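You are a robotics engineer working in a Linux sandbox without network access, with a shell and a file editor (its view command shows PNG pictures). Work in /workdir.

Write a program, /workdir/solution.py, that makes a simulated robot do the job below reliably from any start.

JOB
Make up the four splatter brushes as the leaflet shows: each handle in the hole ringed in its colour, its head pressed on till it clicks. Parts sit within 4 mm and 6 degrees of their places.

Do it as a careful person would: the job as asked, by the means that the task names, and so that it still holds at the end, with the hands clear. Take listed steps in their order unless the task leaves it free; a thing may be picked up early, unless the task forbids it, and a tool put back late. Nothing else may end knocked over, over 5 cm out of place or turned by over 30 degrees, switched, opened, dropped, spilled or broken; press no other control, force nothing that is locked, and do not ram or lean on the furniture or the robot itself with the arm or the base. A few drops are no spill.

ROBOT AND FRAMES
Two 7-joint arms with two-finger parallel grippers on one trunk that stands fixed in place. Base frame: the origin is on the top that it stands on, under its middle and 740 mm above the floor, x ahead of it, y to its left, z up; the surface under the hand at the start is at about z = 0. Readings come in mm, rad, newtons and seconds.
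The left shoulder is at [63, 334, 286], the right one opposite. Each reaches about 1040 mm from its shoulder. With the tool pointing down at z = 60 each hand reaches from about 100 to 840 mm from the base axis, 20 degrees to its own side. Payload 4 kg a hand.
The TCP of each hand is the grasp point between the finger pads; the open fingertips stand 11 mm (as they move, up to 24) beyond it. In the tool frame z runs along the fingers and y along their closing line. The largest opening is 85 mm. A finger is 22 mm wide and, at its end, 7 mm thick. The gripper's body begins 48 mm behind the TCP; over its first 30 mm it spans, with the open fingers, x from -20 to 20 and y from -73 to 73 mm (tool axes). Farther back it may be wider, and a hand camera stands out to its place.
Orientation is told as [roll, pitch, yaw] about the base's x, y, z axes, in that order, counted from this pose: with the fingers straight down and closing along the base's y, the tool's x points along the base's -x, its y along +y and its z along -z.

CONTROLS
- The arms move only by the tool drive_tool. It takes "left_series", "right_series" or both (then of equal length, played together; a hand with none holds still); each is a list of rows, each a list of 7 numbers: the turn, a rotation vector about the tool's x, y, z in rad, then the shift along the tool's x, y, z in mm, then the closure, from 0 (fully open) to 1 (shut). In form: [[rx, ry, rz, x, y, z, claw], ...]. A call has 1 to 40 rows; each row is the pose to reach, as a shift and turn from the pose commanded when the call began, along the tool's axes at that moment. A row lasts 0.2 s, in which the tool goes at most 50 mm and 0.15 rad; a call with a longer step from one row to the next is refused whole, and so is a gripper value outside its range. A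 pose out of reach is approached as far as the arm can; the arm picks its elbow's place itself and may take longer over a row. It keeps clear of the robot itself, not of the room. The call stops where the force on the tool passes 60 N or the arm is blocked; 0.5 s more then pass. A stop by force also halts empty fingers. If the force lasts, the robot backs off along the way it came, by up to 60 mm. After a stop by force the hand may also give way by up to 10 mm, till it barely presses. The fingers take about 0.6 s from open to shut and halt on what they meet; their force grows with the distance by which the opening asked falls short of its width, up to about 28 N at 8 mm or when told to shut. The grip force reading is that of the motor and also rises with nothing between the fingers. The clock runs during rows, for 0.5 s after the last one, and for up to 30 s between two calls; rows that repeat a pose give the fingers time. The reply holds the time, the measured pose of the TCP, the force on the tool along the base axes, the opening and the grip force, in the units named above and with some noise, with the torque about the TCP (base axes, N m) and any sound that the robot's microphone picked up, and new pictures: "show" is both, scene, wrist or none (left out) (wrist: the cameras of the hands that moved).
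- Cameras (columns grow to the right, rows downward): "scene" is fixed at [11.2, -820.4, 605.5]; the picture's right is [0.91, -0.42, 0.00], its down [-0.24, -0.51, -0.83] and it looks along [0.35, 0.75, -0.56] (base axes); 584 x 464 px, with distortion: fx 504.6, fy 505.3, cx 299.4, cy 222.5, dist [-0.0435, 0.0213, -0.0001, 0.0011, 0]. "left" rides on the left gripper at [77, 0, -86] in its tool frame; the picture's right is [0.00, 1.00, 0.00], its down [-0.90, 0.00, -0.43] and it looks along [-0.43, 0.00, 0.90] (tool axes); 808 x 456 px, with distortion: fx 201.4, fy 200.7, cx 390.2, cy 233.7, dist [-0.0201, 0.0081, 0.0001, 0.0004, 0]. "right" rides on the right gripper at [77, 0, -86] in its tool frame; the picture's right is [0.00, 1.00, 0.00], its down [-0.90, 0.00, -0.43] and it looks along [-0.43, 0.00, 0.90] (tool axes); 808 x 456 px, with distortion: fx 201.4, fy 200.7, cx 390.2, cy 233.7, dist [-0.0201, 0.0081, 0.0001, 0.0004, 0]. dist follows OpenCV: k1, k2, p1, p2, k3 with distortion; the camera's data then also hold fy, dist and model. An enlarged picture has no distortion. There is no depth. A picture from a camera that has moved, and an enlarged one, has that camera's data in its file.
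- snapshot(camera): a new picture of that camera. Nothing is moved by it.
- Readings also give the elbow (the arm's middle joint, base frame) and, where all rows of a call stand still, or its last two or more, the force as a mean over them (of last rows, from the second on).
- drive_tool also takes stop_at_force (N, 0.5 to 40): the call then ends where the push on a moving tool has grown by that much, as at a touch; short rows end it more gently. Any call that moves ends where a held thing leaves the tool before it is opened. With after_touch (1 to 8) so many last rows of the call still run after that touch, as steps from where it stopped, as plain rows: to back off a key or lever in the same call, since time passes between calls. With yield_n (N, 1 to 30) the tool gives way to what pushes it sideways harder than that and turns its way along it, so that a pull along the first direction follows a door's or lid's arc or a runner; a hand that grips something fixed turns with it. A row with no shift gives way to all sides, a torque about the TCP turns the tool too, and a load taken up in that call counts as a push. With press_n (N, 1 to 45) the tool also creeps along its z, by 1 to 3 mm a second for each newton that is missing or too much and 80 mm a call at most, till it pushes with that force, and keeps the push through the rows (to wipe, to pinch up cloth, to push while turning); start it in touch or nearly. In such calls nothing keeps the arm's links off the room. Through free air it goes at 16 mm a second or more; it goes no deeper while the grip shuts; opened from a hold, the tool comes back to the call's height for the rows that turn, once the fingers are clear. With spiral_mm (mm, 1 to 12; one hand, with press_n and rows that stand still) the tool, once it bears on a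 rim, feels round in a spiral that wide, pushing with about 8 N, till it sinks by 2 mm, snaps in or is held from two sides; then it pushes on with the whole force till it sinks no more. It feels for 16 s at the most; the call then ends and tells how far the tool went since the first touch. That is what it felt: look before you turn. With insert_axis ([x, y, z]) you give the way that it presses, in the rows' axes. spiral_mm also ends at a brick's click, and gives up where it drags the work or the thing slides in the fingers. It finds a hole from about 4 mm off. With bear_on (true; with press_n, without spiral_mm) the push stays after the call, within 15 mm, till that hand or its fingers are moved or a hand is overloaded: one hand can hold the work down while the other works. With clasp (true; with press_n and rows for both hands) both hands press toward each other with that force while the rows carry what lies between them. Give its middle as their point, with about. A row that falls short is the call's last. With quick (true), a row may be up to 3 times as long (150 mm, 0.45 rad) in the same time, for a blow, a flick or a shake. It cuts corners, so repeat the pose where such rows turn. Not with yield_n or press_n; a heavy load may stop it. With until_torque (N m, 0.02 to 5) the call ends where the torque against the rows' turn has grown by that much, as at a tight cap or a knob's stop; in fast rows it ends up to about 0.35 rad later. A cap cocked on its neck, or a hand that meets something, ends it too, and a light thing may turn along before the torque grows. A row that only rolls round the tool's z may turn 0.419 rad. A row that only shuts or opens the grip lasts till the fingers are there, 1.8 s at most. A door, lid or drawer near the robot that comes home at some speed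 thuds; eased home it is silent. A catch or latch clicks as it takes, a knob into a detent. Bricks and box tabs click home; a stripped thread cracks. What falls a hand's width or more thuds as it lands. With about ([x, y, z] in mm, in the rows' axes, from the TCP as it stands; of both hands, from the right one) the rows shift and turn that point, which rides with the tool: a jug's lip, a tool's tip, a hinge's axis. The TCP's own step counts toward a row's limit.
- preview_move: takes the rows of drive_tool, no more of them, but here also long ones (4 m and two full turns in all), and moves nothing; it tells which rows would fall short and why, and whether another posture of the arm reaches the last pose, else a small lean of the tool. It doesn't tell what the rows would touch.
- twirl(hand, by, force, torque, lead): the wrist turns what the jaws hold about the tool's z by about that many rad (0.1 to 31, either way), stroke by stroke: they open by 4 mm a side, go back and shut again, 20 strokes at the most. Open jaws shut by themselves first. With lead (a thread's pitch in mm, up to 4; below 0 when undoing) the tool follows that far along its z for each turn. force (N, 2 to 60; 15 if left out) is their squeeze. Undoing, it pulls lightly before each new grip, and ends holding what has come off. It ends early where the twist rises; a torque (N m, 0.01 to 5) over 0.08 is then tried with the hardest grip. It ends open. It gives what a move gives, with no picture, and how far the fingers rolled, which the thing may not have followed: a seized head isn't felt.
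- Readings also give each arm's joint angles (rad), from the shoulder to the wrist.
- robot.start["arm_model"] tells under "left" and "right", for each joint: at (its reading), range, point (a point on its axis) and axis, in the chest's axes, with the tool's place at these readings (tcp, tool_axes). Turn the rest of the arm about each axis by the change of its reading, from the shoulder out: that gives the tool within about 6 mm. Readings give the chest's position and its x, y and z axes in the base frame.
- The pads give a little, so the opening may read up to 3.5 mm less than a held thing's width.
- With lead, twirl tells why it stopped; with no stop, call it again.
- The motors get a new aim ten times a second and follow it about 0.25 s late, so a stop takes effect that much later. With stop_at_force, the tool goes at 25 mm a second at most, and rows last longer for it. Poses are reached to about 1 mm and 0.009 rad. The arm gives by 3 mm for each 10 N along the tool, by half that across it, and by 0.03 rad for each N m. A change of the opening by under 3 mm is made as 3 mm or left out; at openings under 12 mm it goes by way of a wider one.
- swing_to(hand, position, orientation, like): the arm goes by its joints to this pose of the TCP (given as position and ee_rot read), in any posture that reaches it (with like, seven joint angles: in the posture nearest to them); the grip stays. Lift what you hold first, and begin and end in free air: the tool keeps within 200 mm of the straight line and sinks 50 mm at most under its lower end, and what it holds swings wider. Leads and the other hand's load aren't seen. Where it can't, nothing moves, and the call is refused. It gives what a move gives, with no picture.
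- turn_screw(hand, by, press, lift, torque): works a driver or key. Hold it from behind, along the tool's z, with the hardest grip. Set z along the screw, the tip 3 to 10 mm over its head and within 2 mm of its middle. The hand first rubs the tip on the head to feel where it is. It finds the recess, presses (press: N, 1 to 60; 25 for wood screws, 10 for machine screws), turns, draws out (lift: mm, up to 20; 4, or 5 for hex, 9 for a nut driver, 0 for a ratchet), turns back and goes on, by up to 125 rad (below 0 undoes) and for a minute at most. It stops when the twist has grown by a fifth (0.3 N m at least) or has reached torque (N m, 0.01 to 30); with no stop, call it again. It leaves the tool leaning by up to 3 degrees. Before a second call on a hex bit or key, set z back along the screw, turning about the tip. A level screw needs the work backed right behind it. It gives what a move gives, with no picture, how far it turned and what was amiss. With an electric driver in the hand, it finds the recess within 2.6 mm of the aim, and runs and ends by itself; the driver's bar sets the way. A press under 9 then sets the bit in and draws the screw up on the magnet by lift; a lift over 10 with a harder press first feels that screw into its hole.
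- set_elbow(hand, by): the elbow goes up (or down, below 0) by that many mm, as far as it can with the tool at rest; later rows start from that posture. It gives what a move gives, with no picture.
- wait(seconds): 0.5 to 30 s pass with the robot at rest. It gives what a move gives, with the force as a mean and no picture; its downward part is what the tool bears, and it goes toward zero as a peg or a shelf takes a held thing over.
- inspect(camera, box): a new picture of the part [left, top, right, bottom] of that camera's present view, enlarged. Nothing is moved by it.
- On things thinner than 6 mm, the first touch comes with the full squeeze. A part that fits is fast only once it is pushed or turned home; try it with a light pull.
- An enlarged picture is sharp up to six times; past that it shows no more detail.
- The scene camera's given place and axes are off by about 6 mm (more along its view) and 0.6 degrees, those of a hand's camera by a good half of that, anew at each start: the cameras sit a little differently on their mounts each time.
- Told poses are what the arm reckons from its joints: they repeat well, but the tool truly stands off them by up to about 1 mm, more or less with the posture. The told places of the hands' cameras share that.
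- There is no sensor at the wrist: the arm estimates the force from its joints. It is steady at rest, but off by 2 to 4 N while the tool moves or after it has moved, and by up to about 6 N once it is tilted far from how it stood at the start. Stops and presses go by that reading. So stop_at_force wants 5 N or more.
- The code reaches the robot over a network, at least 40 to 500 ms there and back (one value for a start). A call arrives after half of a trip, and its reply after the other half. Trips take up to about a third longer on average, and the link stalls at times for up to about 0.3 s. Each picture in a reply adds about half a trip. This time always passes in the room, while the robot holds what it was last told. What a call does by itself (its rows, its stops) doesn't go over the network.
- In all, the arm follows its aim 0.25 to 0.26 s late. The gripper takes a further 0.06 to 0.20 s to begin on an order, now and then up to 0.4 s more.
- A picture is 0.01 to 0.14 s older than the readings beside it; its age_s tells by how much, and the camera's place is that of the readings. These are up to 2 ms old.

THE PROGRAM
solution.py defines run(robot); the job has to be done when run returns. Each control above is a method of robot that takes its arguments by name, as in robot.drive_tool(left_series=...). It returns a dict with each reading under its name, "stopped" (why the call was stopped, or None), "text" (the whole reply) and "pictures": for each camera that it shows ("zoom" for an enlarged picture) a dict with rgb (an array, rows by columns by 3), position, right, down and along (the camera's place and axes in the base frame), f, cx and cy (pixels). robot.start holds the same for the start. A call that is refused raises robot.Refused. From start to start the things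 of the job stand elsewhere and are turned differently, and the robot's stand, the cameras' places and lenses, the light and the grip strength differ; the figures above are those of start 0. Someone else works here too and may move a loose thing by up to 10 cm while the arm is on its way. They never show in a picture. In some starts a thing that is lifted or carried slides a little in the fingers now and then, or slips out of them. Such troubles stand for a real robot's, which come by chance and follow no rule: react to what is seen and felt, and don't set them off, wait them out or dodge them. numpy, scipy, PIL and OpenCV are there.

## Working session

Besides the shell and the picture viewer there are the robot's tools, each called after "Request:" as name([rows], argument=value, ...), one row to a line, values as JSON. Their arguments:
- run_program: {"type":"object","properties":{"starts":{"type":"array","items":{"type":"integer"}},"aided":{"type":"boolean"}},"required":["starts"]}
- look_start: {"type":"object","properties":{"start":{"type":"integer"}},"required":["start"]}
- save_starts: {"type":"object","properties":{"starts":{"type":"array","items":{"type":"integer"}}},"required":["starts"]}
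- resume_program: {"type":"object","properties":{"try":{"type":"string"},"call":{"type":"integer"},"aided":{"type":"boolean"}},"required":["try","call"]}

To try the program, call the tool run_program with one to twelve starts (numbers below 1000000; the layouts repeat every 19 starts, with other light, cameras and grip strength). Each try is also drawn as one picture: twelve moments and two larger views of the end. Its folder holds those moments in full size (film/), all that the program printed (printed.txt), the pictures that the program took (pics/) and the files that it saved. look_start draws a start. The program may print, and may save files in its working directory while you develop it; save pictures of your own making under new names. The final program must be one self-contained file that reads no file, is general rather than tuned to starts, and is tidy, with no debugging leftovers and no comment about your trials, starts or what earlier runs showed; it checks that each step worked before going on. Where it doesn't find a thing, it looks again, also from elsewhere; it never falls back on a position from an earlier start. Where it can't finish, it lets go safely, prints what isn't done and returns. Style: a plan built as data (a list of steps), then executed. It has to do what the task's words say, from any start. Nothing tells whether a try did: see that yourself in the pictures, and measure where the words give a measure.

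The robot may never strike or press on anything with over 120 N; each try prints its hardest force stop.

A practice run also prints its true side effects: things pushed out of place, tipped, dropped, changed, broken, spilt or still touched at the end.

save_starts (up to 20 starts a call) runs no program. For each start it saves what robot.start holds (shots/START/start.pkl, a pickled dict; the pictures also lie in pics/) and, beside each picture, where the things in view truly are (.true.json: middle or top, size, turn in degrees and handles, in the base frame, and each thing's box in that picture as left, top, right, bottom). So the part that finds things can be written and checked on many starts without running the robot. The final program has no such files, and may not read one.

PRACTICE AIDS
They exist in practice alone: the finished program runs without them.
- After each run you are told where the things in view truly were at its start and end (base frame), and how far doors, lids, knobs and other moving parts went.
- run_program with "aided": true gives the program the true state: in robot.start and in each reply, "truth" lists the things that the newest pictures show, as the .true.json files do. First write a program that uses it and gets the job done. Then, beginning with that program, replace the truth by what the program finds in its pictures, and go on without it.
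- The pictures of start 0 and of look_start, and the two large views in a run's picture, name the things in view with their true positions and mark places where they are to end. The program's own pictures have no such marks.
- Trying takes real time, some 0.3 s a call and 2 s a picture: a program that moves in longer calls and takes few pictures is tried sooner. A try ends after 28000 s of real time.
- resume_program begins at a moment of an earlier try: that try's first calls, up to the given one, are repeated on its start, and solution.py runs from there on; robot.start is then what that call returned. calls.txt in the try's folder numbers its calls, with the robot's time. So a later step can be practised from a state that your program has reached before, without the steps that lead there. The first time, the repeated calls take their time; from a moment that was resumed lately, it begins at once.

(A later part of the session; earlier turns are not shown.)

```bash
cd /workdir && cat src/j_plan.py; cat dev/trace.py; cat dev/build.sh dev/final.sh; cat /tmp/a.py; cat dev/res.py
```

```text
# ---------------------------------------------------------------- the job
# Each move brings its step nearer to its goal, and returns True only once the goal is seen to hold.

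def raise_hands(cell):
    """Take both hands up and in, clear of whatever is on the table."""
    for arm in cell.arms.values():
        x, y, z = arm.pose.p
        arm.slide(Pose(np.array([min(x, 430), y, max(z, 380)]), arm.pose.R), step=40)
    return all(arm.pose.p[2] > 330 for arm in cell.arms.values())


def set_handle(cell, colour):
    """Fetch a handle, put it in its hole, or see that it stands there."""
    if ready_to_deliver(cell.working, colour):
        insert_handle(cell, cell.working, colour)
    elif cell.working.load:
        put_aside(cell, cell.working)
    elif sits(locate(cell, cell.arms["left"], colour, seat(cell, colour)), seat(cell, colour)):
        cell.fitted.add(colour)
    else:
        pick_up(cell, cell.arms["left"], colour)
    return colour in cell.fitted


def fit_head(cell, name):
    """Fetch a head, stand it on the mat for a better hold, press it on, or see that it is home and square."""
    colour = BRUSHES[name]
    if colour not in cell.fitted:
        set_handle(cell, colour)
    elif ready_to_deliver(cell.working, name):
        mount_head(cell, cell.working, name, colour)
    elif cell.working.load:
        put_aside(cell, cell.working)
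    else:
        pose = locate(cell, cell.arms["right"], name, seat(cell, name))
        place = seat(cell, name)
        twist = np.arcsin(abs(pose.R[:, 0] @ place.R[:, 1])) * HEADS[name].bladed
        if name in cell.fitted and sits(pose, place) and twist < 0.17:
            return True
        if is_upright(pose) and np.linalg.norm(pose.p - place.p) < 18:
            reseat_head(cell, cell.arms["right"], name, place)
        else:
            pick_up(cell, cell.arms["right"], name)
    return False


@dataclass(frozen=True)
class Step:
    """A goal in words, and the move that works towards it."""
    goal: str
    move: object
    details: tuple = ()


PLAN = [
    Step("raise the hands", raise_hands),
    Step("calibrate the right camera", calibrate, ("right",)),
    Step("calibrate the left camera", calibrate, ("left",)),
    Step("stand the red handle in its hole", set_handle, ("red",)),
    Step("stand the blue handle in its hole", set_handle, ("blue",)),
    Step("stand the black handle in its hole", set_handle, ("black",)),
    Step("stand the yellow handle in its hole", set_handle, ("yellow",)),
    Step("press the flat head onto the red handle", fit_head, ("flat",)),
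    Step("press the stencil head onto the blue handle", fit_head, ("stencil",)),
    Step("press the fan head onto the black handle", fit_head, ("fan",)),
    Step("press the round head onto the yellow handle", fit_head, ("round",)),
    Step("check the flat brush once more", fit_head, ("flat",)),
    Step("check the stencil brush once more", fit_head, ("stencil",)),
    Step("check the fan brush once more", fit_head, ("fan",)),
]
MOVES_PER_STEP, DEAD_ENDS_PER_STEP = 40, 5


def get_clear(arm):
    """Take a hand, with or without its load, away from whatever it is near, as far as the arm can."""
    if arm.load and arm.width < 1.8:
        arm.load = None
    with contextlib.suppress(OutOfReach):
        if arm.load:
            arm.glide(arm.pose.shifted(np.clip(260 - arm.pose.p[2], 0, LIFT + 30) * UP))
        elif arm.pose.p[2] < 230:
            draw_back(arm)
    if not arm.load:
        arm.grip(FULL_OPENING)


def carry_out(cell, step):
    """Repeat a step's move till its goal holds; after any trouble, get clear and look over the table first."""
    dead_ends = 0
    for _ in range(MOVES_PER_STEP):
        try:
            if cell.upset:
                get_clear(cell.working)
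                if cell.working.load:
                    survey(cell, cell.working)
                cell.upset = cell.surveyed = False
            if step.move(cell, *step.details):
                return True
        except cell.mishaps as trouble:
            print(f"Trouble while trying to {step.goal}: {trouble}")
            cell.troubles, cell.upset = cell.troubles + 1, True
            dead_ends += isinstance(trouble, DeadEnd)
            if dead_ends == DEAD_ENDS_PER_STEP:
                break
            if cell.troubles > 12: return False  #dbg
    return False


def finish(cell):
    """Put down whatever is still held, and take the hands away."""
    arm = cell.working
    with contextlib.suppress(*cell.mishaps):
        if cell.upset:
            get_clear(arm)
        if arm.load:
            put_aside(cell, arm)
    with contextlib.suppress(*cell.mishaps):
        if arm.load:
            arm.slide(arm.pose.shifted(-arm.pose.p[2] * UP), step=5.0, stop_at_force=10)
            let_go(cell, arm)
    with contextlib.suppress(*cell.mishaps):
        cell.park(arm)


def run(robot):
    robot = spy(robot)  #dbg
    cell = Cell(robot)
    undone = list(itertools.dropwhile(lambda step: carry_out(cell, step), PLAN))
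    finish(cell)
    for step in undone:
        print(f"Not done: {step.goal}")
    if not undone:
        print("All four brushes are made up.")

import pickle, time, traceback
np.set_printoptions(precision=2, suppress=True, linewidth=200)
TRUE = {"brush stand": "stand", "handle board": "rack", "brush head board": "board", "brush leaflet": "leaflet"}
class Spy:
    def __init__(s, robot):
        s._r = robot; s.T = {}; s.start = robot.start; s.Refused = robot.Refused; s.n = 0; s.t = 0; s.pics = []; s.notes = []; s.see(robot.start)
    def see(s, r):
        for t in r.get("truth", []): s.T[TRUE.get(t["name"], t["name"].split()[0])] = t
    def __getattr__(s, name):
        f = getattr(s._r, name)
        def call(**k):
            try: r = f(**k)
            except s.Refused as e:
                h = k.get("hand"); print("REFUSED", name, e, {a: np.array(b) for a, b in k.items()}, "from", h and np.array(s.last[h + "_joint angles"]), h and s.last[h + "_position"]); raise
            s.n += 1; s.t = r.get("t", s.t); s.see(r)
            if "t" in r and "left_position" in r: s.last = r
            if name == "swing_to":
                h = k["hand"]; dq = np.abs(np.array(r[h + "_joint angles"]) - k["like"]).max()
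                if VERBOSE or dq > 0.3: print("   swing", s.n, h, np.array(k["position"]), np.array(k["like"]), "dq %.2f" % dq)
            if r.get("stopped") and "stop_at_force" not in k or r.get("stopped") and "as much as was asked" not in r["stopped"]: print("   STOPPED", s.n, name, r["stopped"])
            return r
        return call
def spy(robot):
    global SPY
    SPY = Spy(robot); return SPY
_zoom = Arm.zoom
def zoom(self, frame):
    v = _zoom(self, frame)
    SPY.pics.append(dict(n=SPY.n, hand=self.hand, png=cv2.imencode(".png", v.rgb.astype("u1")[:, :, ::-1])[1], f=v.f, cx=v.centre[0], cy=v.centre[1], w=self.width,
                         tool=(v.tool.p, v.tool.R), camera=(v.camera.p, v.camera.R), mat=self.mat, truth=dict(SPY.T)))
    return v
Arm.zoom = zoom
def note(tag, name, values, pose):
    SPY.notes.append(dict(tag=tag, name=name, values=values, pose=(pose.p, pose.R), pic=len(SPY.pics) - 1, n=SPY.n))
    if tag in QUIET: return
    t = SPY.T.get(name); s = ""
    c = pose.p if name in FIXTURES else pose.along(SHAPES[name].length / 2)
    if t is not None:
        s = "err %s" % np.round(c - t["centre"], 1)[:2 if name in FIXTURES else 3] + " true tilt %s yaw %s" % (t["tilt"], t["yaw"])
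    print("[%d p%d %.0fs] %s %s" % (SPY.n, len(SPY.pics) - 1, SPY.t, tag, name), np.round(np.array(values, float), 2), "at", np.round(c, 1),
          "tilt %.1f yaw %.1f" % (np.degrees(angle_between(pose.axis, UP)), np.degrees(yaw_of(pose))), s)
VERBOSE = False; QUIET = ("fixture", "sighted", "hover", "ring", "kind", "shine")
_slide = Arm.slide
def slide(self, goal, *a, **k):
    here = self.pose; r = _slide(self, goal, *a, **k)
    if VERBOSE or not r and np.linalg.norm(goal.p - self.pose.p) > 1.2: print("   slide", SPY.n, goal.p - here.p, "left", goal.p - self.pose.p, np.degrees(turn_between(self.pose.R, goal.R)), self.read("ft_force"))
    return r
Arm.slide = slide
_run = run
import sys, builtins
LOG = open("log.txt", "w"); BRIEF = []
def print(*a, **k):
    builtins.print(*a, file=LOG); LOG.flush()
    s = " ".join(map(str, a))
    if s.startswith(("Trouble", "Not done", "END", "Traceback", "REFUSED", "   STOPPED", "All four")): builtins.print("[%d] %s" % (SPY.n, s[-600:]))
def run(robot):
    try:
        _run(robot)
    except Exception:
        print(traceback.format_exc())
    pickle.dump(dict(pics=SPY.pics, notes=SPY.notes), open("data.pkl", "wb"))
    print("END", SPY.n, "calls", len(SPY.pics), "pics", SPY.t, "s; cpu %.0f" % time.process_time())
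#!/bin/bash
# usage: build.sh [extra files appended]
cd /workdir && cat src/*.py "$@" > solution.py && python -c "import ast;ast.parse(open('solution.py').read())" && wc -l solution.py
#!/bin/bash
cd /workdir && cat src/*.py | grep -v '#dbg$' > ${1:-solution.py} && python - ${1:-solution.py} <<'P'
import ast,sys,re,collections,builtins
s=open(sys.argv[1]).read(); t=ast.parse(s)
words=collections.Counter(re.findall(r'[A-Za-z_]\w*',s))
for n in ast.walk(t):
    names=[]
    if isinstance(n,(ast.FunctionDef,ast.ClassDef)): names=[n.name]
    elif isinstance(n,(ast.Import,ast.ImportFrom)): names=[a.asname or a.name for a in n.names]
    elif isinstance(n,ast.Name) and isinstance(n.ctx,ast.Store): names=[n.id]
    elif isinstance(n,ast.Attribute) and isinstance(n.ctx,ast.Store): names=[n.attr]
    for k in names:
        if words[k]<2 and not k.startswith('__') and k!='run': print('unused',k)
for f in ast.walk(t):
    if isinstance(f,ast.FunctionDef):
        st={n.id for n in ast.walk(f) if isinstance(n,ast.Name) and isinstance(n.ctx,ast.Store)}|{a.arg for a in f.args.args}
        ld={n.id for n in ast.walk(f) if isinstance(n,ast.Name) and isinstance(n.ctx,ast.Load)}
        for k in st-ld-{'_','self'}: print('unused local',f.name,k)
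known=set(dir(builtins))|{n.id for n in ast.walk(t) if isinstance(n,ast.Name) and isinstance(n.ctx,ast.Store)}|{n.arg for n in ast.walk(t) if isinstance(n,ast.arg)}|{n.name for n in ast.walk(t) if isinstance(n,(ast.FunctionDef,ast.ClassDef,ast.ExceptHandler))}|{(a.asname or a.name) for n in ast.walk(t) if isinstance(n,(ast.Import,ast.ImportFrom)) for a in n.names}
print('undefined',{n.id for n in ast.walk(t) if isinstance(n,ast.Name)}-known)
L=s.split('\n'); print(len(L),'lines; over 120:',sum(len(l)>120 for l in L),'max',max(map(len,L)))
P
exec(open('/workdir/dev/audit.py').read())
for h in HEADS:
    M=[r for r in rows['mount'] if r['name']==h]
    print(h,len(M),'touch est',pct([r['v'][0] for r in M]),'true',pct([r['v'][0]-r['err'][2] for r in M]),'tilt',pct([r['tt'] for r in M]))
    P=[r for r in rows['press'] if r['name']==h]
    print('   press clicked',sum(r['v'][0] for r in P),len(P),'steps',pct([r['v'][1] for r in P]),'force',pct([r['v'][-1] for r in P]))
    U=[r for r in rows['upright'] if r['name']==h and r['at'][2]>100]
    print('   final: fit',pct([r['v'][0] for r in U]),'tilt',pct([r['tilt'] for r in U]),'zerr',pct([r['err'][2] for r in U]),'true tilt',pct([r['tt'] for r in U]))
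    U=[r for r in rows['upright'] if r['name']==h and r['at'][2]<100 and r['tt']<10]
    print('   mat: fit',pct([r['v'][0] for r in U]),'tilt',pct([r['tilt'] for r in U]),'zerr',pct([r['err'][2] for r in U]),'true tilt',pct([r['tt'] for r in U]))
U=[r for r in rows['upright'] if r['name'] not in HEADS]
print('handles: fit',pct([r['v'][0] for r in U]),'tilt',pct([r['tilt'] for r in U]),'zerr',pct([r['err'][2] for r in U]),'true tilt',pct([r['tt'] for r in U]))
show('mount',lambda r:r['v'][0]>9 or abs(r['err'][2])>2)
show('press',lambda r:not r['v'][0])
"""Final truth of aided runs against the stand, from data.pkl."""
import sys, glob, pickle, numpy as np
for r in sys.argv[1:]:
    d=glob.glob('/workdir/runs/%03d_*'%int(r))[0]; D=pickle.load(open(d+'/data.pkl','rb')); T=D['pics'][-1]['truth']
    s=T['stand']; out=[]
    for h,c in (("flat","red"),("stencil","blue"),("fan","black"),("round","yellow")):
        out.append("%s z%.0f/%.0f t%d%s"%(h,T[h]['centre'][2],T[c]['centre'][2],T[h]['tilt']," y%+d"%((T[h]['yaw']-s['yaw']+90)%180-90) if h in('flat','fan') else ""))
    print(d.split('/')[-1],"; ".join(out))
```

```bash
cd /workdir && cp -r src old/src_v5 && bash dev/build.sh dev/trace.py
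```

```text
1930 solution.py
```

Request:
run_program(starts=[331,332,333,334,335,336,337,338,339,340,341,342], aided=true)

```text
start 331: the program ran to its end; ended at 1289 s after 509 calls; force stops 0; side effects: none; picture: runs/060_start331/film.png
truly, at the start (base frame, mm): brush stand middle [274.0, -45.0, 26.0], turned 179.0 degrees; red brush handle middle [402.0, 205.0, 25.0], turned 157.0 degrees; blue brush handle middle [306.0, 246.0, 25.0], turned 157.0 degrees; black brush handle middle [450.0, 184.0, 25.0], turned 157.0 degrees; yellow brush handle middle [354.0, 225.0, 25.0], turned 157.0 degrees; flat brush head middle [306.0, -311.0, 15.0], turned 130.0 degrees; stencil brush head middle [433.0, -172.0, 9.0], turned 146.0 degrees; fan brush head middle [412.0, -291.0, 15.0], turned 152.0 degrees; round brush head middle [213.0, -366.0, 7.0], turned -18.0 degrees; handle board middle [377.0, 215.0, 13.0], turned -113.0 degrees; brush leaflet middle [572.0, -169.0, 133.0], turned -88.0 degrees; brush head board middle [342.0, -305.0, 9.0], turned -91.0 degrees
truly, at the end (base frame, mm): brush stand middle [274.0, -45.0, 26.0], turned 179.0 degrees; red brush handle middle [363.0, -46.0, 74.0], turned -121.0 degrees; blue brush handle middle [303.0, -45.0, 74.0], turned -7.0 degrees; black brush handle middle [244.0, -44.0, 74.0], turned -123.0 degrees; yellow brush handle middle [183.0, -44.0, 74.0], turned 37.0 degrees; flat brush head middle [363.0, -46.0, 143.0], turned 178.0 degrees; stencil brush head middle [303.0, -45.0, 141.0], turned -99.0 degrees; fan brush head middle [244.0, -44.0, 143.0], turned 179.0 degrees; round brush head middle [183.0, -44.0, 145.0], turned -160.0 degrees
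[509] All four brushes are made up.
[509] END 509 calls 135 pics 1288.9 s; cpu 113

start 332: the program ran to its end; ended at 1724 s after 594 calls; force stops 0; side effects: none; picture: runs/060_start332/film.png
truly, at the start (base frame, mm): brush stand middle [248.0, -10.0, 26.0], turned -131.0 degrees; red brush handle middle [334.0, 280.0, 25.0], turned 167.0 degrees; blue brush handle middle [232.0, 303.0, 25.0], turned 167.0 degrees; black brush handle middle [384.0, 268.0, 25.0], turned 167.0 degrees; yellow brush handle middle [283.0, 291.0, 25.0], turned 167.0 degrees; flat brush head middle [384.0, -172.0, 7.0], turned 46.0 degrees; stencil brush head middle [187.0, -181.0, 14.0], turned 149.0 degrees; fan brush head middle [258.0, -178.0, 15.0], turned 21.0 degrees; round brush head middle [192.0, -245.0, 12.0], turned 100.0 degrees; brush leaflet middle [539.0, -59.0, 133.0], turned -90.0 degrees; handle board middle [308.0, 285.0, 13.0], turned -103.0 degrees; brush head board middle [281.0, -242.0, 9.0], turned -92.0 degrees
truly, at the end (base frame, mm): brush stand middle [248.0, -10.0, 26.0], turned -131.0 degrees; red brush handle middle [308.0, 58.0, 74.0], turned -139.0 degrees; blue brush handle middle [268.0, 13.0, 74.0], turned 21.0 degrees; black brush handle middle [229.0, -32.0, 74.0], turned 43.0 degrees; yellow brush handle middle [189.0, -78.0, 74.0], turned 131.0 degrees; flat brush head middle [308.0, 58.0, 143.0], turned -132.0 degrees; stencil brush head middle [268.0, 13.0, 141.0], turned -38.0 degrees; fan brush head middle [228.0, -32.0, 143.0], turned -131.0 degrees; round brush head middle [189.0, -78.0, 145.0], turned -133.0 degrees
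[355] Trouble while trying to press the stencil head onto the blue handle: the stencil head is no longer where it was
[594] All four brushes are made up.
[594] END 594 calls 151 pics 1723.7 s; cpu 136

start 333: the program ran to its end; ended at 1452 s after 557 calls; force stops 0; side effects: none; picture: runs/060_start333/film.png
truly, at the start (base frame, mm): brush stand middle [263.0, 93.0, 26.0], turned -165.0 degrees; red brush handle middle [415.0, 298.0, 25.0], turned 162.0 degrees; blue brush handle middle [317.0, 331.0, 25.0], turned 162.0 degrees; black brush handle middle [465.0, 282.0, 25.0], turned 162.0 degrees; yellow brush handle middle [366.0, 315.0, 25.0], turned 162.0 degrees; flat brush head middle [410.0, -146.0, 14.0], turned 170.0 degrees; stencil brush head middle [483.0, -184.0, 9.0], turned -82.0 degrees; fan brush head middle [299.0, -238.0, 13.0], turned -67.0 degrees; round brush head middle [372.0, -91.0, 7.0], turned -97.0 degrees; handle board middle [390.0, 306.0, 13.0], turned -108.0 degrees; brush head board middle [385.0, -205.0, 9.0], turned -90.0 degrees; brush leaflet middle [642.0, 65.0, 133.0], turned -87.0 degrees
truly, at the end (base frame, mm): brush stand middle [263.0, 93.0, 26.0], turned -165.0 degrees; red brush handle middle [350.0, 117.0, 74.0], turned -129.0 degrees; blue brush handle middle [292.0, 101.0, 74.0], turned 55.0 degrees; black brush handle middle [234.0, 85.0, 74.0], turned 54.0 degrees; yellow brush handle middle [177.0, 69.0, 74.0], turned 56.0 degrees; flat brush head middle [350.0, 117.0, 143.0], turned -165.0 degrees; stencil brush head middle [292.0, 101.0, 141.0], turned -78.0 degrees; fan brush head middle [234.0, 84.0, 143.0], turned -165.0 degrees; round brush head middle [177.0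, 69.0, 145.0], turned 4.0 degrees
[557] All four brushes are made up.
[557] END 557 calls 141 pics 1452.1 s; cpu 118

start 334: the program ran to its end; ended at 1744 s after 568 calls; force stops 0; side effects: none; picture: runs/060_start334/film.png
truly, at the start (base frame, mm): brush stand middle [312.0, -110.0, 26.0], turned -173.0 degrees; red brush handle middle [378.0, 185.0, 25.0], turned -178.0 degrees; blue brush handle middle [274.0, 181.0, 25.0], turned -178.0 degrees; black brush handle middle [430.0, 187.0, 25.0], turned -178.0 degrees; yellow brush handle middle [326.0, 183.0, 25.0], turned -178.0 degrees; flat brush head middle [278.0, -324.0, 15.0], turned -7.0 degrees; stencil brush head middle [203.0, -361.0, 9.0], turned -9.0 degrees; fan brush head middle [332.0, -366.0, 15.0], turned -49.0 degrees; round brush head middle [396.0, -310.0, 15.0], turned 30.0 degrees; brush leaflet middle [589.0, -108.0, 133.0], turned -92.0 degrees; handle board middle [351.0, 183.0, 13.0], turned -88.0 degrees; brush head board middle [331.0, -374.0, 9.0], turned -99.0 degrees
truly, at the end (base frame, mm): brush stand middle [312.0, -110.0, 26.0], turned -173.0 degrees; red brush handle middle [401.0, -99.0, 74.0], turned -113.0 degrees; blue brush handle middle [342.0, -106.0, 74.0], turned 2.0 degrees; black brush handle middle [282.0, -113.0, 74.0], turned -114.0 degrees; yellow brush handle middle [222.0, -120.0, 74.0], turned -111.0 degrees; flat brush head middle [401.0, -99.0, 143.0], turned -173.0 degrees; stencil brush head middle [341.0, -106.0, 141.0], turned -15.0 degrees; fan brush head middle [282.0, -113.0, 143.0], turned -173.0 degrees; round brush head middle [222.0, -120.0, 145.0], turned -17.0 degrees
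[485] Trouble while trying to press the round head onto the yellow handle: the round head has turned in the fingers
[568] All four brushes are made up.
[568] END 568 calls 146 pics 1743.9 s; cpu 123

start 335: the program ran to its end; ended at 1627 s after 623 calls; force stops 0; side effects: none; picture: runs/060_start335/film.png
truly, at the start (base frame, mm): brush stand middle [285.0, -12.0, 26.0], turned -11.0 degrees; red brush handle middle [320.0, 262.0, 25.0], turned 148.0 degrees; blue brush handle middle [232.0, 317.0, 25.0], turned 148.0 degrees; black brush handle middle [364.0, 235.0, 25.0], turned 148.0 degrees; yellow brush handle middle [276.0, 290.0, 25.0], turned 148.0 degrees; flat brush head middle [405.0, -271.0, 15.0], turned 89.0 degrees; stencil brush head middle [313.0, -224.0, 17.0], turned -152.0 degrees; fan brush head middle [321.0, -306.0, 16.0], turned -62.0 degrees; round brush head middle [238.0, -292.0, 11.0], turned 154.0 degrees; brush leaflet middle [592.0, -88.0, 133.0], turned -87.0 degrees; brush head board middle [338.0, -279.0, 9.0], turned -78.0 degrees; handle board middle [298.0, 276.0, 13.0], turned -122.0 degrees
truly, at the end (base frame, mm): brush stand middle [285.0, -12.0, 26.0], turned -11.0 degrees; red brush handle middle [197.0, 5.0, 74.0], turned -150.0 degrees; blue brush handle middle [256.0, -6.0, 74.0], turned 143.0 degrees; black brush handle middle [314.0, -17.0, 74.0], turned -131.0 degrees; yellow brush handle middle [373.0, -28.0, 74.0], turned -108.0 degrees; flat brush head middle [197.0, 5.0, 143.0], turned 169.0 degrees; stencil brush head middle [256.0, -6.0, 141.0], turned 80.0 degrees; fan brush head middle [314.0, -17.0, 143.0], turned 170.0 degrees; round brush head middle [373.0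, -28.0, 145.0], turned -177.0 degrees
[623] All four brushes are made up.
[623] END 623 calls 152 pics 1626.9 s; cpu 136

start 336: the program ran to its end; ended at 3160 s after 964 calls; force stops 0; side effects: none; picture: runs/060_start336/film.png
truly, at the start (base frame, mm): brush stand middle [300.0, -151.0, 26.0], turned 29.0 degrees; red brush handle middle [314.0, 161.0, 25.0], turned -179.0 degrees; blue brush handle middle [210.0, 160.0, 25.0], turned -179.0 degrees; black brush handle middle [366.0, 161.0, 25.0], turned -179.0 degrees; yellow brush handle middle [262.0, 160.0, 25.0], turned -179.0 degrees; flat brush head middle [376.0, -371.0, 7.0], turned -11.0 degrees; stencil brush head middle [290.0, -402.0, 17.0], turned -67.0 degrees; fan brush head middle [319.0, -350.0, 15.0], turned -29.0 degrees; round brush head middle [272.0, -299.0, 15.0], turned 60.0 degrees; brush leaflet middle [564.0, -67.0, 133.0], turned -89.0 degrees; handle board middle [288.0, 160.0, 13.0], turned -89.0 degrees; brush head board middle [258.0, -354.0, 9.0], turned -93.0 degrees
truly, at the end (base frame, mm): brush stand middle [300.0, -151.0, 26.0], turned 29.0 degrees; red brush handle middle [221.0, -195.0, 74.0], turned -127.0 degrees; blue brush handle middle [273.0, -166.0, 74.0], turned -136.0 degrees; black brush handle middle [326.0, -136.0, 74.0], turned -137.0 degrees; yellow brush handle middle [379.0, -107.0, 74.0], turned -112.0 degrees; flat brush head middle [220.0, -195.0, 144.0], turned -151.0 degrees; stencil brush head middle [274.0, -166.0, 142.0], turned -66.0 degrees; fan brush head middle [532.0, -280.0, 8.0], turned -129.0 degrees; round brush head middle [272.0, -299.0, 15.0], turned 60.0 degrees
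[401]    STOPPED 401 drive_tool stopped in row 1 (right hand): the held thing left the tool; the commanded pose is now the measured one
[401] Trouble while trying to press the fan head onto the black handle: the fan head slipped out of the fingers
[458]    STOPPED 458 drive_tool stopped in row 7 (right hand): the held thing left the tool; the commanded pose is now the measured one
[458] Trouble while trying to press the fan head onto the black handle: the right hand was stopped: stopped in row 7 (right hand): the held thing left the tool; the commanded pose is now the measured one
[548]    STOPPED 548 swing_to stopped (right hand): the held thing left the tool; the commanded pose is now the measured one
[548] Trouble while trying to press the fan head onto the black handle: the swing was stopped: stopped (right hand): the held thing left the tool; the commanded pose is now the measured one
[810] Trouble while trying to press the fan head onto the black handle: the fan head is nowhere to be seen
[899] Trouble while trying to press the fan head onto the black handle: the fan head cannot be gripped where it is
[919] Trouble while trying to press the fan head onto the black handle: the fan head cannot be gripped where it is
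[937] Trouble while trying to press the fan head onto the black handle: the fan head cannot be gripped where it is
[958] Trouble while trying to press the fan head onto the black handle: the fan head cannot be gripped where it is
[964] Not done: press the fan head onto the black handle
[964] Not done: press the round head onto the yellow handle
[964] Not done: check the flat brush once more
[964] Not done: check the stencil brush once more
[964] Not done: check the fan brush once more
[964] END 964 calls 273 pics 3160.2 s; cpu 265

start 337: the program ran to its end; ended at 1505 s after 563 calls; force stops 0; side effects: none; picture: runs/060_start337/film.png
truly, at the start (base frame, mm): brush stand middle [301.0, -20.0, 26.0], turned -115.0 degrees; red brush handle middle [371.0, 243.0, 25.0], turned 162.0 degrees; blue brush handle middle [273.0, 276.0, 25.0], turned 162.0 degrees; black brush handle middle [421.0, 227.0, 25.0], turned 162.0 degrees; yellow brush handle middle [322.0, 260.0, 25.0], turned 162.0 degrees; flat brush head middle [457.0, -318.0, 15.0], turned -69.0 degrees; stencil brush head middle [387.0, -375.0, 15.0], turned -58.0 degrees; fan brush head middle [324.0, -224.0, 11.0], turned 68.0 degrees; round brush head middle [307.0, -310.0, 13.0], turned 57.0 degrees; brush head board middle [398.0, -295.0, 9.0], turned -103.0 degrees; brush leaflet middle [640.0, -138.0, 133.0], turned -95.0 degrees; handle board middle [346.0, 251.0, 13.0], turned -108.0 degrees
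truly, at the end (base frame, mm): brush stand middle [301.0, -20.0, 26.0], turned -115.0 degrees; red brush handle middle [338.0, 61.0, 74.0], turned -121.0 degrees; blue brush handle middle [313.0, 7.0, 74.0], turned 12.0 degrees; black brush handle middle [288.0, -48.0, 74.0], turned 14.0 degrees; yellow brush handle middle [263.0, -102.0, 74.0], turned 12.0 degrees; flat brush head middle [338.0, 61.0, 143.0], turned 66.0 degrees; stencil brush head middle [313.0, 7.0, 141.0], turned -44.0 degrees; fan brush head middle [288.0, -48.0, 143.0], turned 66.0 degrees; round brush head middle [263.0, -102.0, 145.0], turned 23.0 degrees
[385]    STOPPED 385 drive_tool stopped in row 8 (right hand): the held thing left the tool; the commanded pose is now the measured one
[385] Trouble while trying to press the fan head onto the black handle: the right hand was stopped: stopped in row 8 (right hand): the held thing left the tool; the commanded pose is now the measured one
[563] All four brushes are made up.
[563] END 563 calls 146 pics 1504.7 s; cpu 124

start 338: the program ran to its end; ended at 1391 s after 535 calls; force stops 0; side effects: none; picture: runs/060_start338/film.png
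truly, at the start (base frame, mm): brush stand middle [292.0, 42.0, 26.0], turned -146.0 degrees; red brush handle middle [411.0, 301.0, 25.0], turned 173.0 degrees; blue brush handle middle [307.0, 314.0, 25.0], turned 173.0 degrees; black brush handle middle [462.0, 294.0, 25.0], turned 173.0 degrees; yellow brush handle middle [359.0, 307.0, 25.0], turned 173.0 degrees; flat brush head middle [471.0, -172.0, 7.0], turned 58.0 degrees; stencil brush head middle [381.0, -278.0, 17.0], turned -38.0 degrees; fan brush head middle [280.0, -296.0, 11.0], turned -128.0 degrees; round brush head middle [322.0, -265.0, 15.0], turned -109.0 degrees; brush leaflet middle [618.0, -52.0, 133.0], turned -87.0 degrees; brush head board middle [381.0, -299.0, 9.0], turned -80.0 degrees; handle board middle [384.0, 304.0, 13.0], turned -97.0 degrees
truly, at the end (base frame, mm): brush stand middle [292.0, 42.0, 26.0], turned -146.0 degrees; red brush handle middle [366.0, 93.0, 74.0], turned -130.0 degrees; blue brush handle middle [316.0, 59.0, 74.0], turned 29.0 degrees; black brush handle middle [267.0, 25.0, 74.0], turned 27.0 degrees; yellow brush handle middle [217.0, -8.0, 74.0], turned 74.0 degrees; flat brush head middle [366.0, 93.0, 143.0], turned -146.0 degrees; stencil brush head middle [316.0, 59.0, 141.0], turned -46.0 degrees; fan brush head middle [267.0, 25.0, 143.0], turned -147.0 degrees; round brush head middle [216.0, -9.0, 145.0], turned -57.0 degrees; pink silk middle [113.0, 759.0, 17.0], its own corners [[139.0, 821.0, 0.0], [152.0, 691.0, 0.0], [43.0, 659.0, 0.0], [47.0, 872.0, 2.0]], 43% lying open
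[535] All four brushes are made up.
[535] END 535 calls 136 pics 1391.2 s; cpu 114

start 339: the program ran to its end; ended at 1402 s after 518 calls; force stops 0; side effects: none; picture: runs/060_start339/film.png
truly, at the start (base frame, mm): brush stand middle [405.0, -55.0, 26.0], turned -45.0 degrees; red brush handle middle [419.0, 214.0, 25.0], turned -177.0 degrees; blue brush handle middle [315.0, 208.0, 25.0], turned -177.0 degrees; black brush handle middle [471.0, 217.0, 25.0], turned -177.0 degrees; yellow brush handle middle [367.0, 211.0, 25.0], turned -177.0 degrees; flat brush head middle [299.0, -347.0, 15.0], turned 150.0 degrees; stencil brush head middle [287.0, -283.0, 14.0], turned 131.0 degrees; fan brush head middle [380.0, -273.0, 15.0], turned 158.0 degrees; round brush head middle [466.0, -359.0, 12.0], turned -37.0 degrees; brush head board middle [378.0, -300.0, 9.0], turned -90.0 degrees; brush leaflet middle [637.0, -90.0, 133.0], turned -91.0 degrees; handle board middle [393.0, 212.0, 13.0], turned -87.0 degrees
truly, at the end (base frame, mm): brush stand middle [405.0, -55.0, 26.0], turned -45.0 degrees; red brush handle middle [342.0, 9.0, 74.0], turned -140.0 degrees; blue brush handle middle [384.0, -34.0, 74.0], turned 13.0 degrees; black brush handle middle [427.0, -76.0, 74.0], turned -140.0 degrees; yellow brush handle middle [469.0, -118.0, 74.0], turned 36.0 degrees; flat brush head middle [342.0, 9.0, 143.0], turned -45.0 degrees; stencil brush head middle [384.0, -34.0, 141.0], turned 48.0 degrees; fan brush head middle [427.0, -76.0, 143.0], turned -45.0 degrees; round brush head middle [469.0, -118.0, 145.0], turned 109.0 degrees; pink silk middle [113.0, 709.0, 17.0], its own corners [[138.0, 771.0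, 0.0], [152.0, 641.0, 0.0], [43.0, 609.0, 0.0], [46.0, 822.0, 2.0]], 43% lying open
[518] All four brushes are made up.
[518] END 518 calls 136 pics 1401.7 s; cpu 114

start 340: the program ran to its end; ended at 1552 s after 524 calls; force stops 0; side effects: none; picture: runs/060_start340/film.png
truly, at the start (base frame, mm): brush stand middle [382.0, -104.0, 26.0], turned -98.0 degrees; red brush handle middle [364.0, 192.0, 25.0], turned 168.0 degrees; blue brush handle middle [262.0, 215.0, 25.0], turned 168.0 degrees; black brush handle middle [415.0, 181.0, 25.0], turned 168.0 degrees; yellow brush handle middle [313.0, 204.0, 25.0], turned 168.0 degrees; flat brush head middle [318.0, -370.0, 15.0], turned 101.0 degrees; stencil brush head middle [413.0, -438.0, 16.0], turned -39.0 degrees; fan brush head middle [433.0, -276.0, 7.0], turned 5.0 degrees; round brush head middle [397.0, -350.0, 16.0], turned -69.0 degrees; brush leaflet middle [613.0, -110.0, 133.0], turned -92.0 degrees; brush head board middle [320.0, -380.0, 9.0], turned -77.0 degrees; handle board middle [338.0, 198.0, 13.0], turned -102.0 degrees
truly, at the end (base frame, mm): brush stand middle [382.0, -104.0, 26.0], turned -98.0 degrees; red brush handle middle [395.0, -15.0, 74.0], turned -127.0 degrees; blue brush handle middle [386.0, -75.0, 74.0], turned -14.0 degrees; black brush handle middle [377.0, -134.0, 74.0], turned -17.0 degrees; yellow brush handle middle [369.0, -193.0, 74.0], turned -16.0 degrees; flat brush head middle [395.0, -15.0, 143.0], turned -98.0 degrees; stencil brush head middle [386.0, -75.0, 141.0], turned -6.0 degrees; fan brush head middle [377.0, -134.0, 143.0], turned -98.0 degrees; round brush head middle [369.0, -193.0, 145.0], turned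 -85.0 degrees; pink silk middle [113.0, 659.0, 17.0], its own corners [[138.0, 721.0, 0.0], [152.0, 591.0, 0.0], [43.0, 559.0, 0.0], [46.0, 772.0, 2.0]], 43% lying open
[362]    STOPPED 362 drive_tool stopped in row 4 (right hand): the held thing left the tool; the commanded pose is now the measured one
[362] Trouble while trying to press the fan head onto the black handle: the right hand was stopped: stopped in row 4 (right hand): the held thing left the tool; the commanded pose is now the measured one
[524] All four brushes are made up.
[524] END 524 calls 141 pics 1552.2 s; cpu 115

start 341: the program ran to its end; ended at 2084 s after 780 calls; force stops 0; side effects: none; picture: runs/060_start341/film.png
truly, at the start (base frame, mm): brush stand middle [337.0, -56.0, 26.0], turned 45.0 degrees; red brush handle middle [416.0, 251.0, 25.0], turned 174.0 degrees; blue brush handle middle [312.0, 263.0, 25.0], turned 174.0 degrees; black brush handle middle [467.0, 246.0, 25.0], turned 174.0 degrees; yellow brush handle middle [364.0, 257.0, 25.0], turned 174.0 degrees; flat brush head middle [442.0, -391.0, 7.0], turned 88.0 degrees; stencil brush head middle [245.0, -311.0, 9.0], turned -93.0 degrees; fan brush head middle [490.0, -294.0, 11.0], turned 122.0 degrees; round brush head middle [341.0, -309.0, 15.0], turned -149.0 degrees; handle board middle [389.0, 254.0, 13.0], turned -96.0 degrees; brush head board middle [391.0, -288.0, 9.0], turned -90.0 degrees; brush leaflet middle [645.0, 47.0, 133.0], turned -86.0 degrees
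truly, at the end (base frame, mm): brush stand middle [337.0, -56.0, 26.0], turned 45.0 degrees; red brush handle middle [273.0, -119.0, 74.0], turned -97.0 degrees; blue brush handle middle [315.0, -78.0, 74.0], turned -139.0 degrees; black brush handle middle [358.0, -35.0, 74.0], turned -145.0 degrees; yellow brush handle middle [401.0, 7.0, 74.0], turned -121.0 degrees; flat brush head middle [273.0, -119.0, 143.0], turned -135.0 degrees; stencil brush head middle [315.0, -78.0, 141.0], turned -175.0 degrees; fan brush head middle [358.0, -36.0, 143.0], turned 45.0 degrees; round brush head middle [401.0, 7.0, 145.0], turned 28.0 degrees; pink silk middle [113.0, 709.0, 17.0], its own corners [[138.0, 771.0, 0.0], [152.0, 641.0, 0.0], [43.0, 609.0, 0.0], [46.0, 822.0, 2.0]], 43% lying open
[354]    STOPPED 354 swing_to stopped (right hand): the held thing left the tool; the commanded pose is now the measured one
[354] Trouble while trying to press the fan head onto the black handle: the swing was stopped: stopped (right hand): the held thing left the tool; the commanded pose is now the measured one
[389]    STOPPED 389 drive_tool stopped in row 5 (right hand): the held thing left the tool; the commanded pose is now the measured one
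[389] Trouble while trying to press the fan head onto the black handle: the right hand was stopped: stopped in row 5 (right hand): the held thing left the tool; the commanded pose is now the measured one
[643]    STOPPED 643 drive_tool stopped in row 6 (right hand): the held thing left the tool; the commanded pose is now the measured one
[643] Trouble while trying to press the round head onto the yellow handle: the right hand was stopped: stopped in row 6 (right hand): the held thing left the tool; the commanded pose is now the measured one
[780] All four brushes are made up.
[780] END 780 calls 200 pics 2083.6 s; cpu 151

start 342: the program ran to its end; ended at 1514 s after 572 calls; force stops 0; side effects: none; picture: runs/060_start342/film.png
truly, at the start (base frame, mm): brush stand middle [359.0, -95.0, 26.0], turned 77.0 degrees; red brush handle middle [415.0, 154.0, 25.0], turned 158.0 degrees; blue brush handle middle [318.0, 192.0, 25.0], turned 158.0 degrees; black brush handle middle [463.0, 135.0, 25.0], turned 158.0 degrees; yellow brush handle middle [366.0, 173.0, 25.0], turned 158.0 degrees; flat brush head middle [316.0, -303.0, 7.0], turned -123.0 degrees; stencil brush head middle [388.0, -374.0, 17.0], turned 150.0 degrees; fan brush head middle [497.0, -367.0, 13.0], turned 83.0 degrees; round brush head middle [316.0, -464.0, 7.0], turned 139.0 degrees; brush leaflet middle [652.0, -36.0, 133.0], turned -93.0 degrees; brush head board middle [405.0, -382.0, 9.0], turned -64.0 degrees; handle board middle [390.0, 163.0, 13.0], turned -112.0 degrees
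truly, at the end (base frame, mm): brush stand middle [359.0, -95.0, 26.0], turned 77.0 degrees; red brush handle middle [339.0, -183.0, 74.0], turned -13.0 degrees; blue brush handle middle [353.0, -124.0, 74.0], turned -19.0 degrees; black brush handle middle [366.0, -65.0, 74.0], turned -134.0 degrees; yellow brush handle middle [379.0, -7.0, 74.0], turned -133.0 degrees; flat brush head middle [339.0, -183.0, 143.0], turned -104.0 degrees; stencil brush head middle [353.0, -124.0, 141.0], turned 164.0 degrees; fan brush head middle [366.0, -65.0, 143.0], turned 77.0 degrees; round brush head middle [379.0, -7.0, 145.0], turned 162.0 degrees; pink silk middle [113.0, 659.0, 17.0], its own corners [[138.0, 721.0, 0.0], [152.0, 591.0, 0.0], [43.0, 559.0, 0.0], [46.0, 772.0, 2.0]], 43% lying open
[572] All four brushes are made up.
[572] END 572 calls 141 pics 1513.9 s; cpu 115
```

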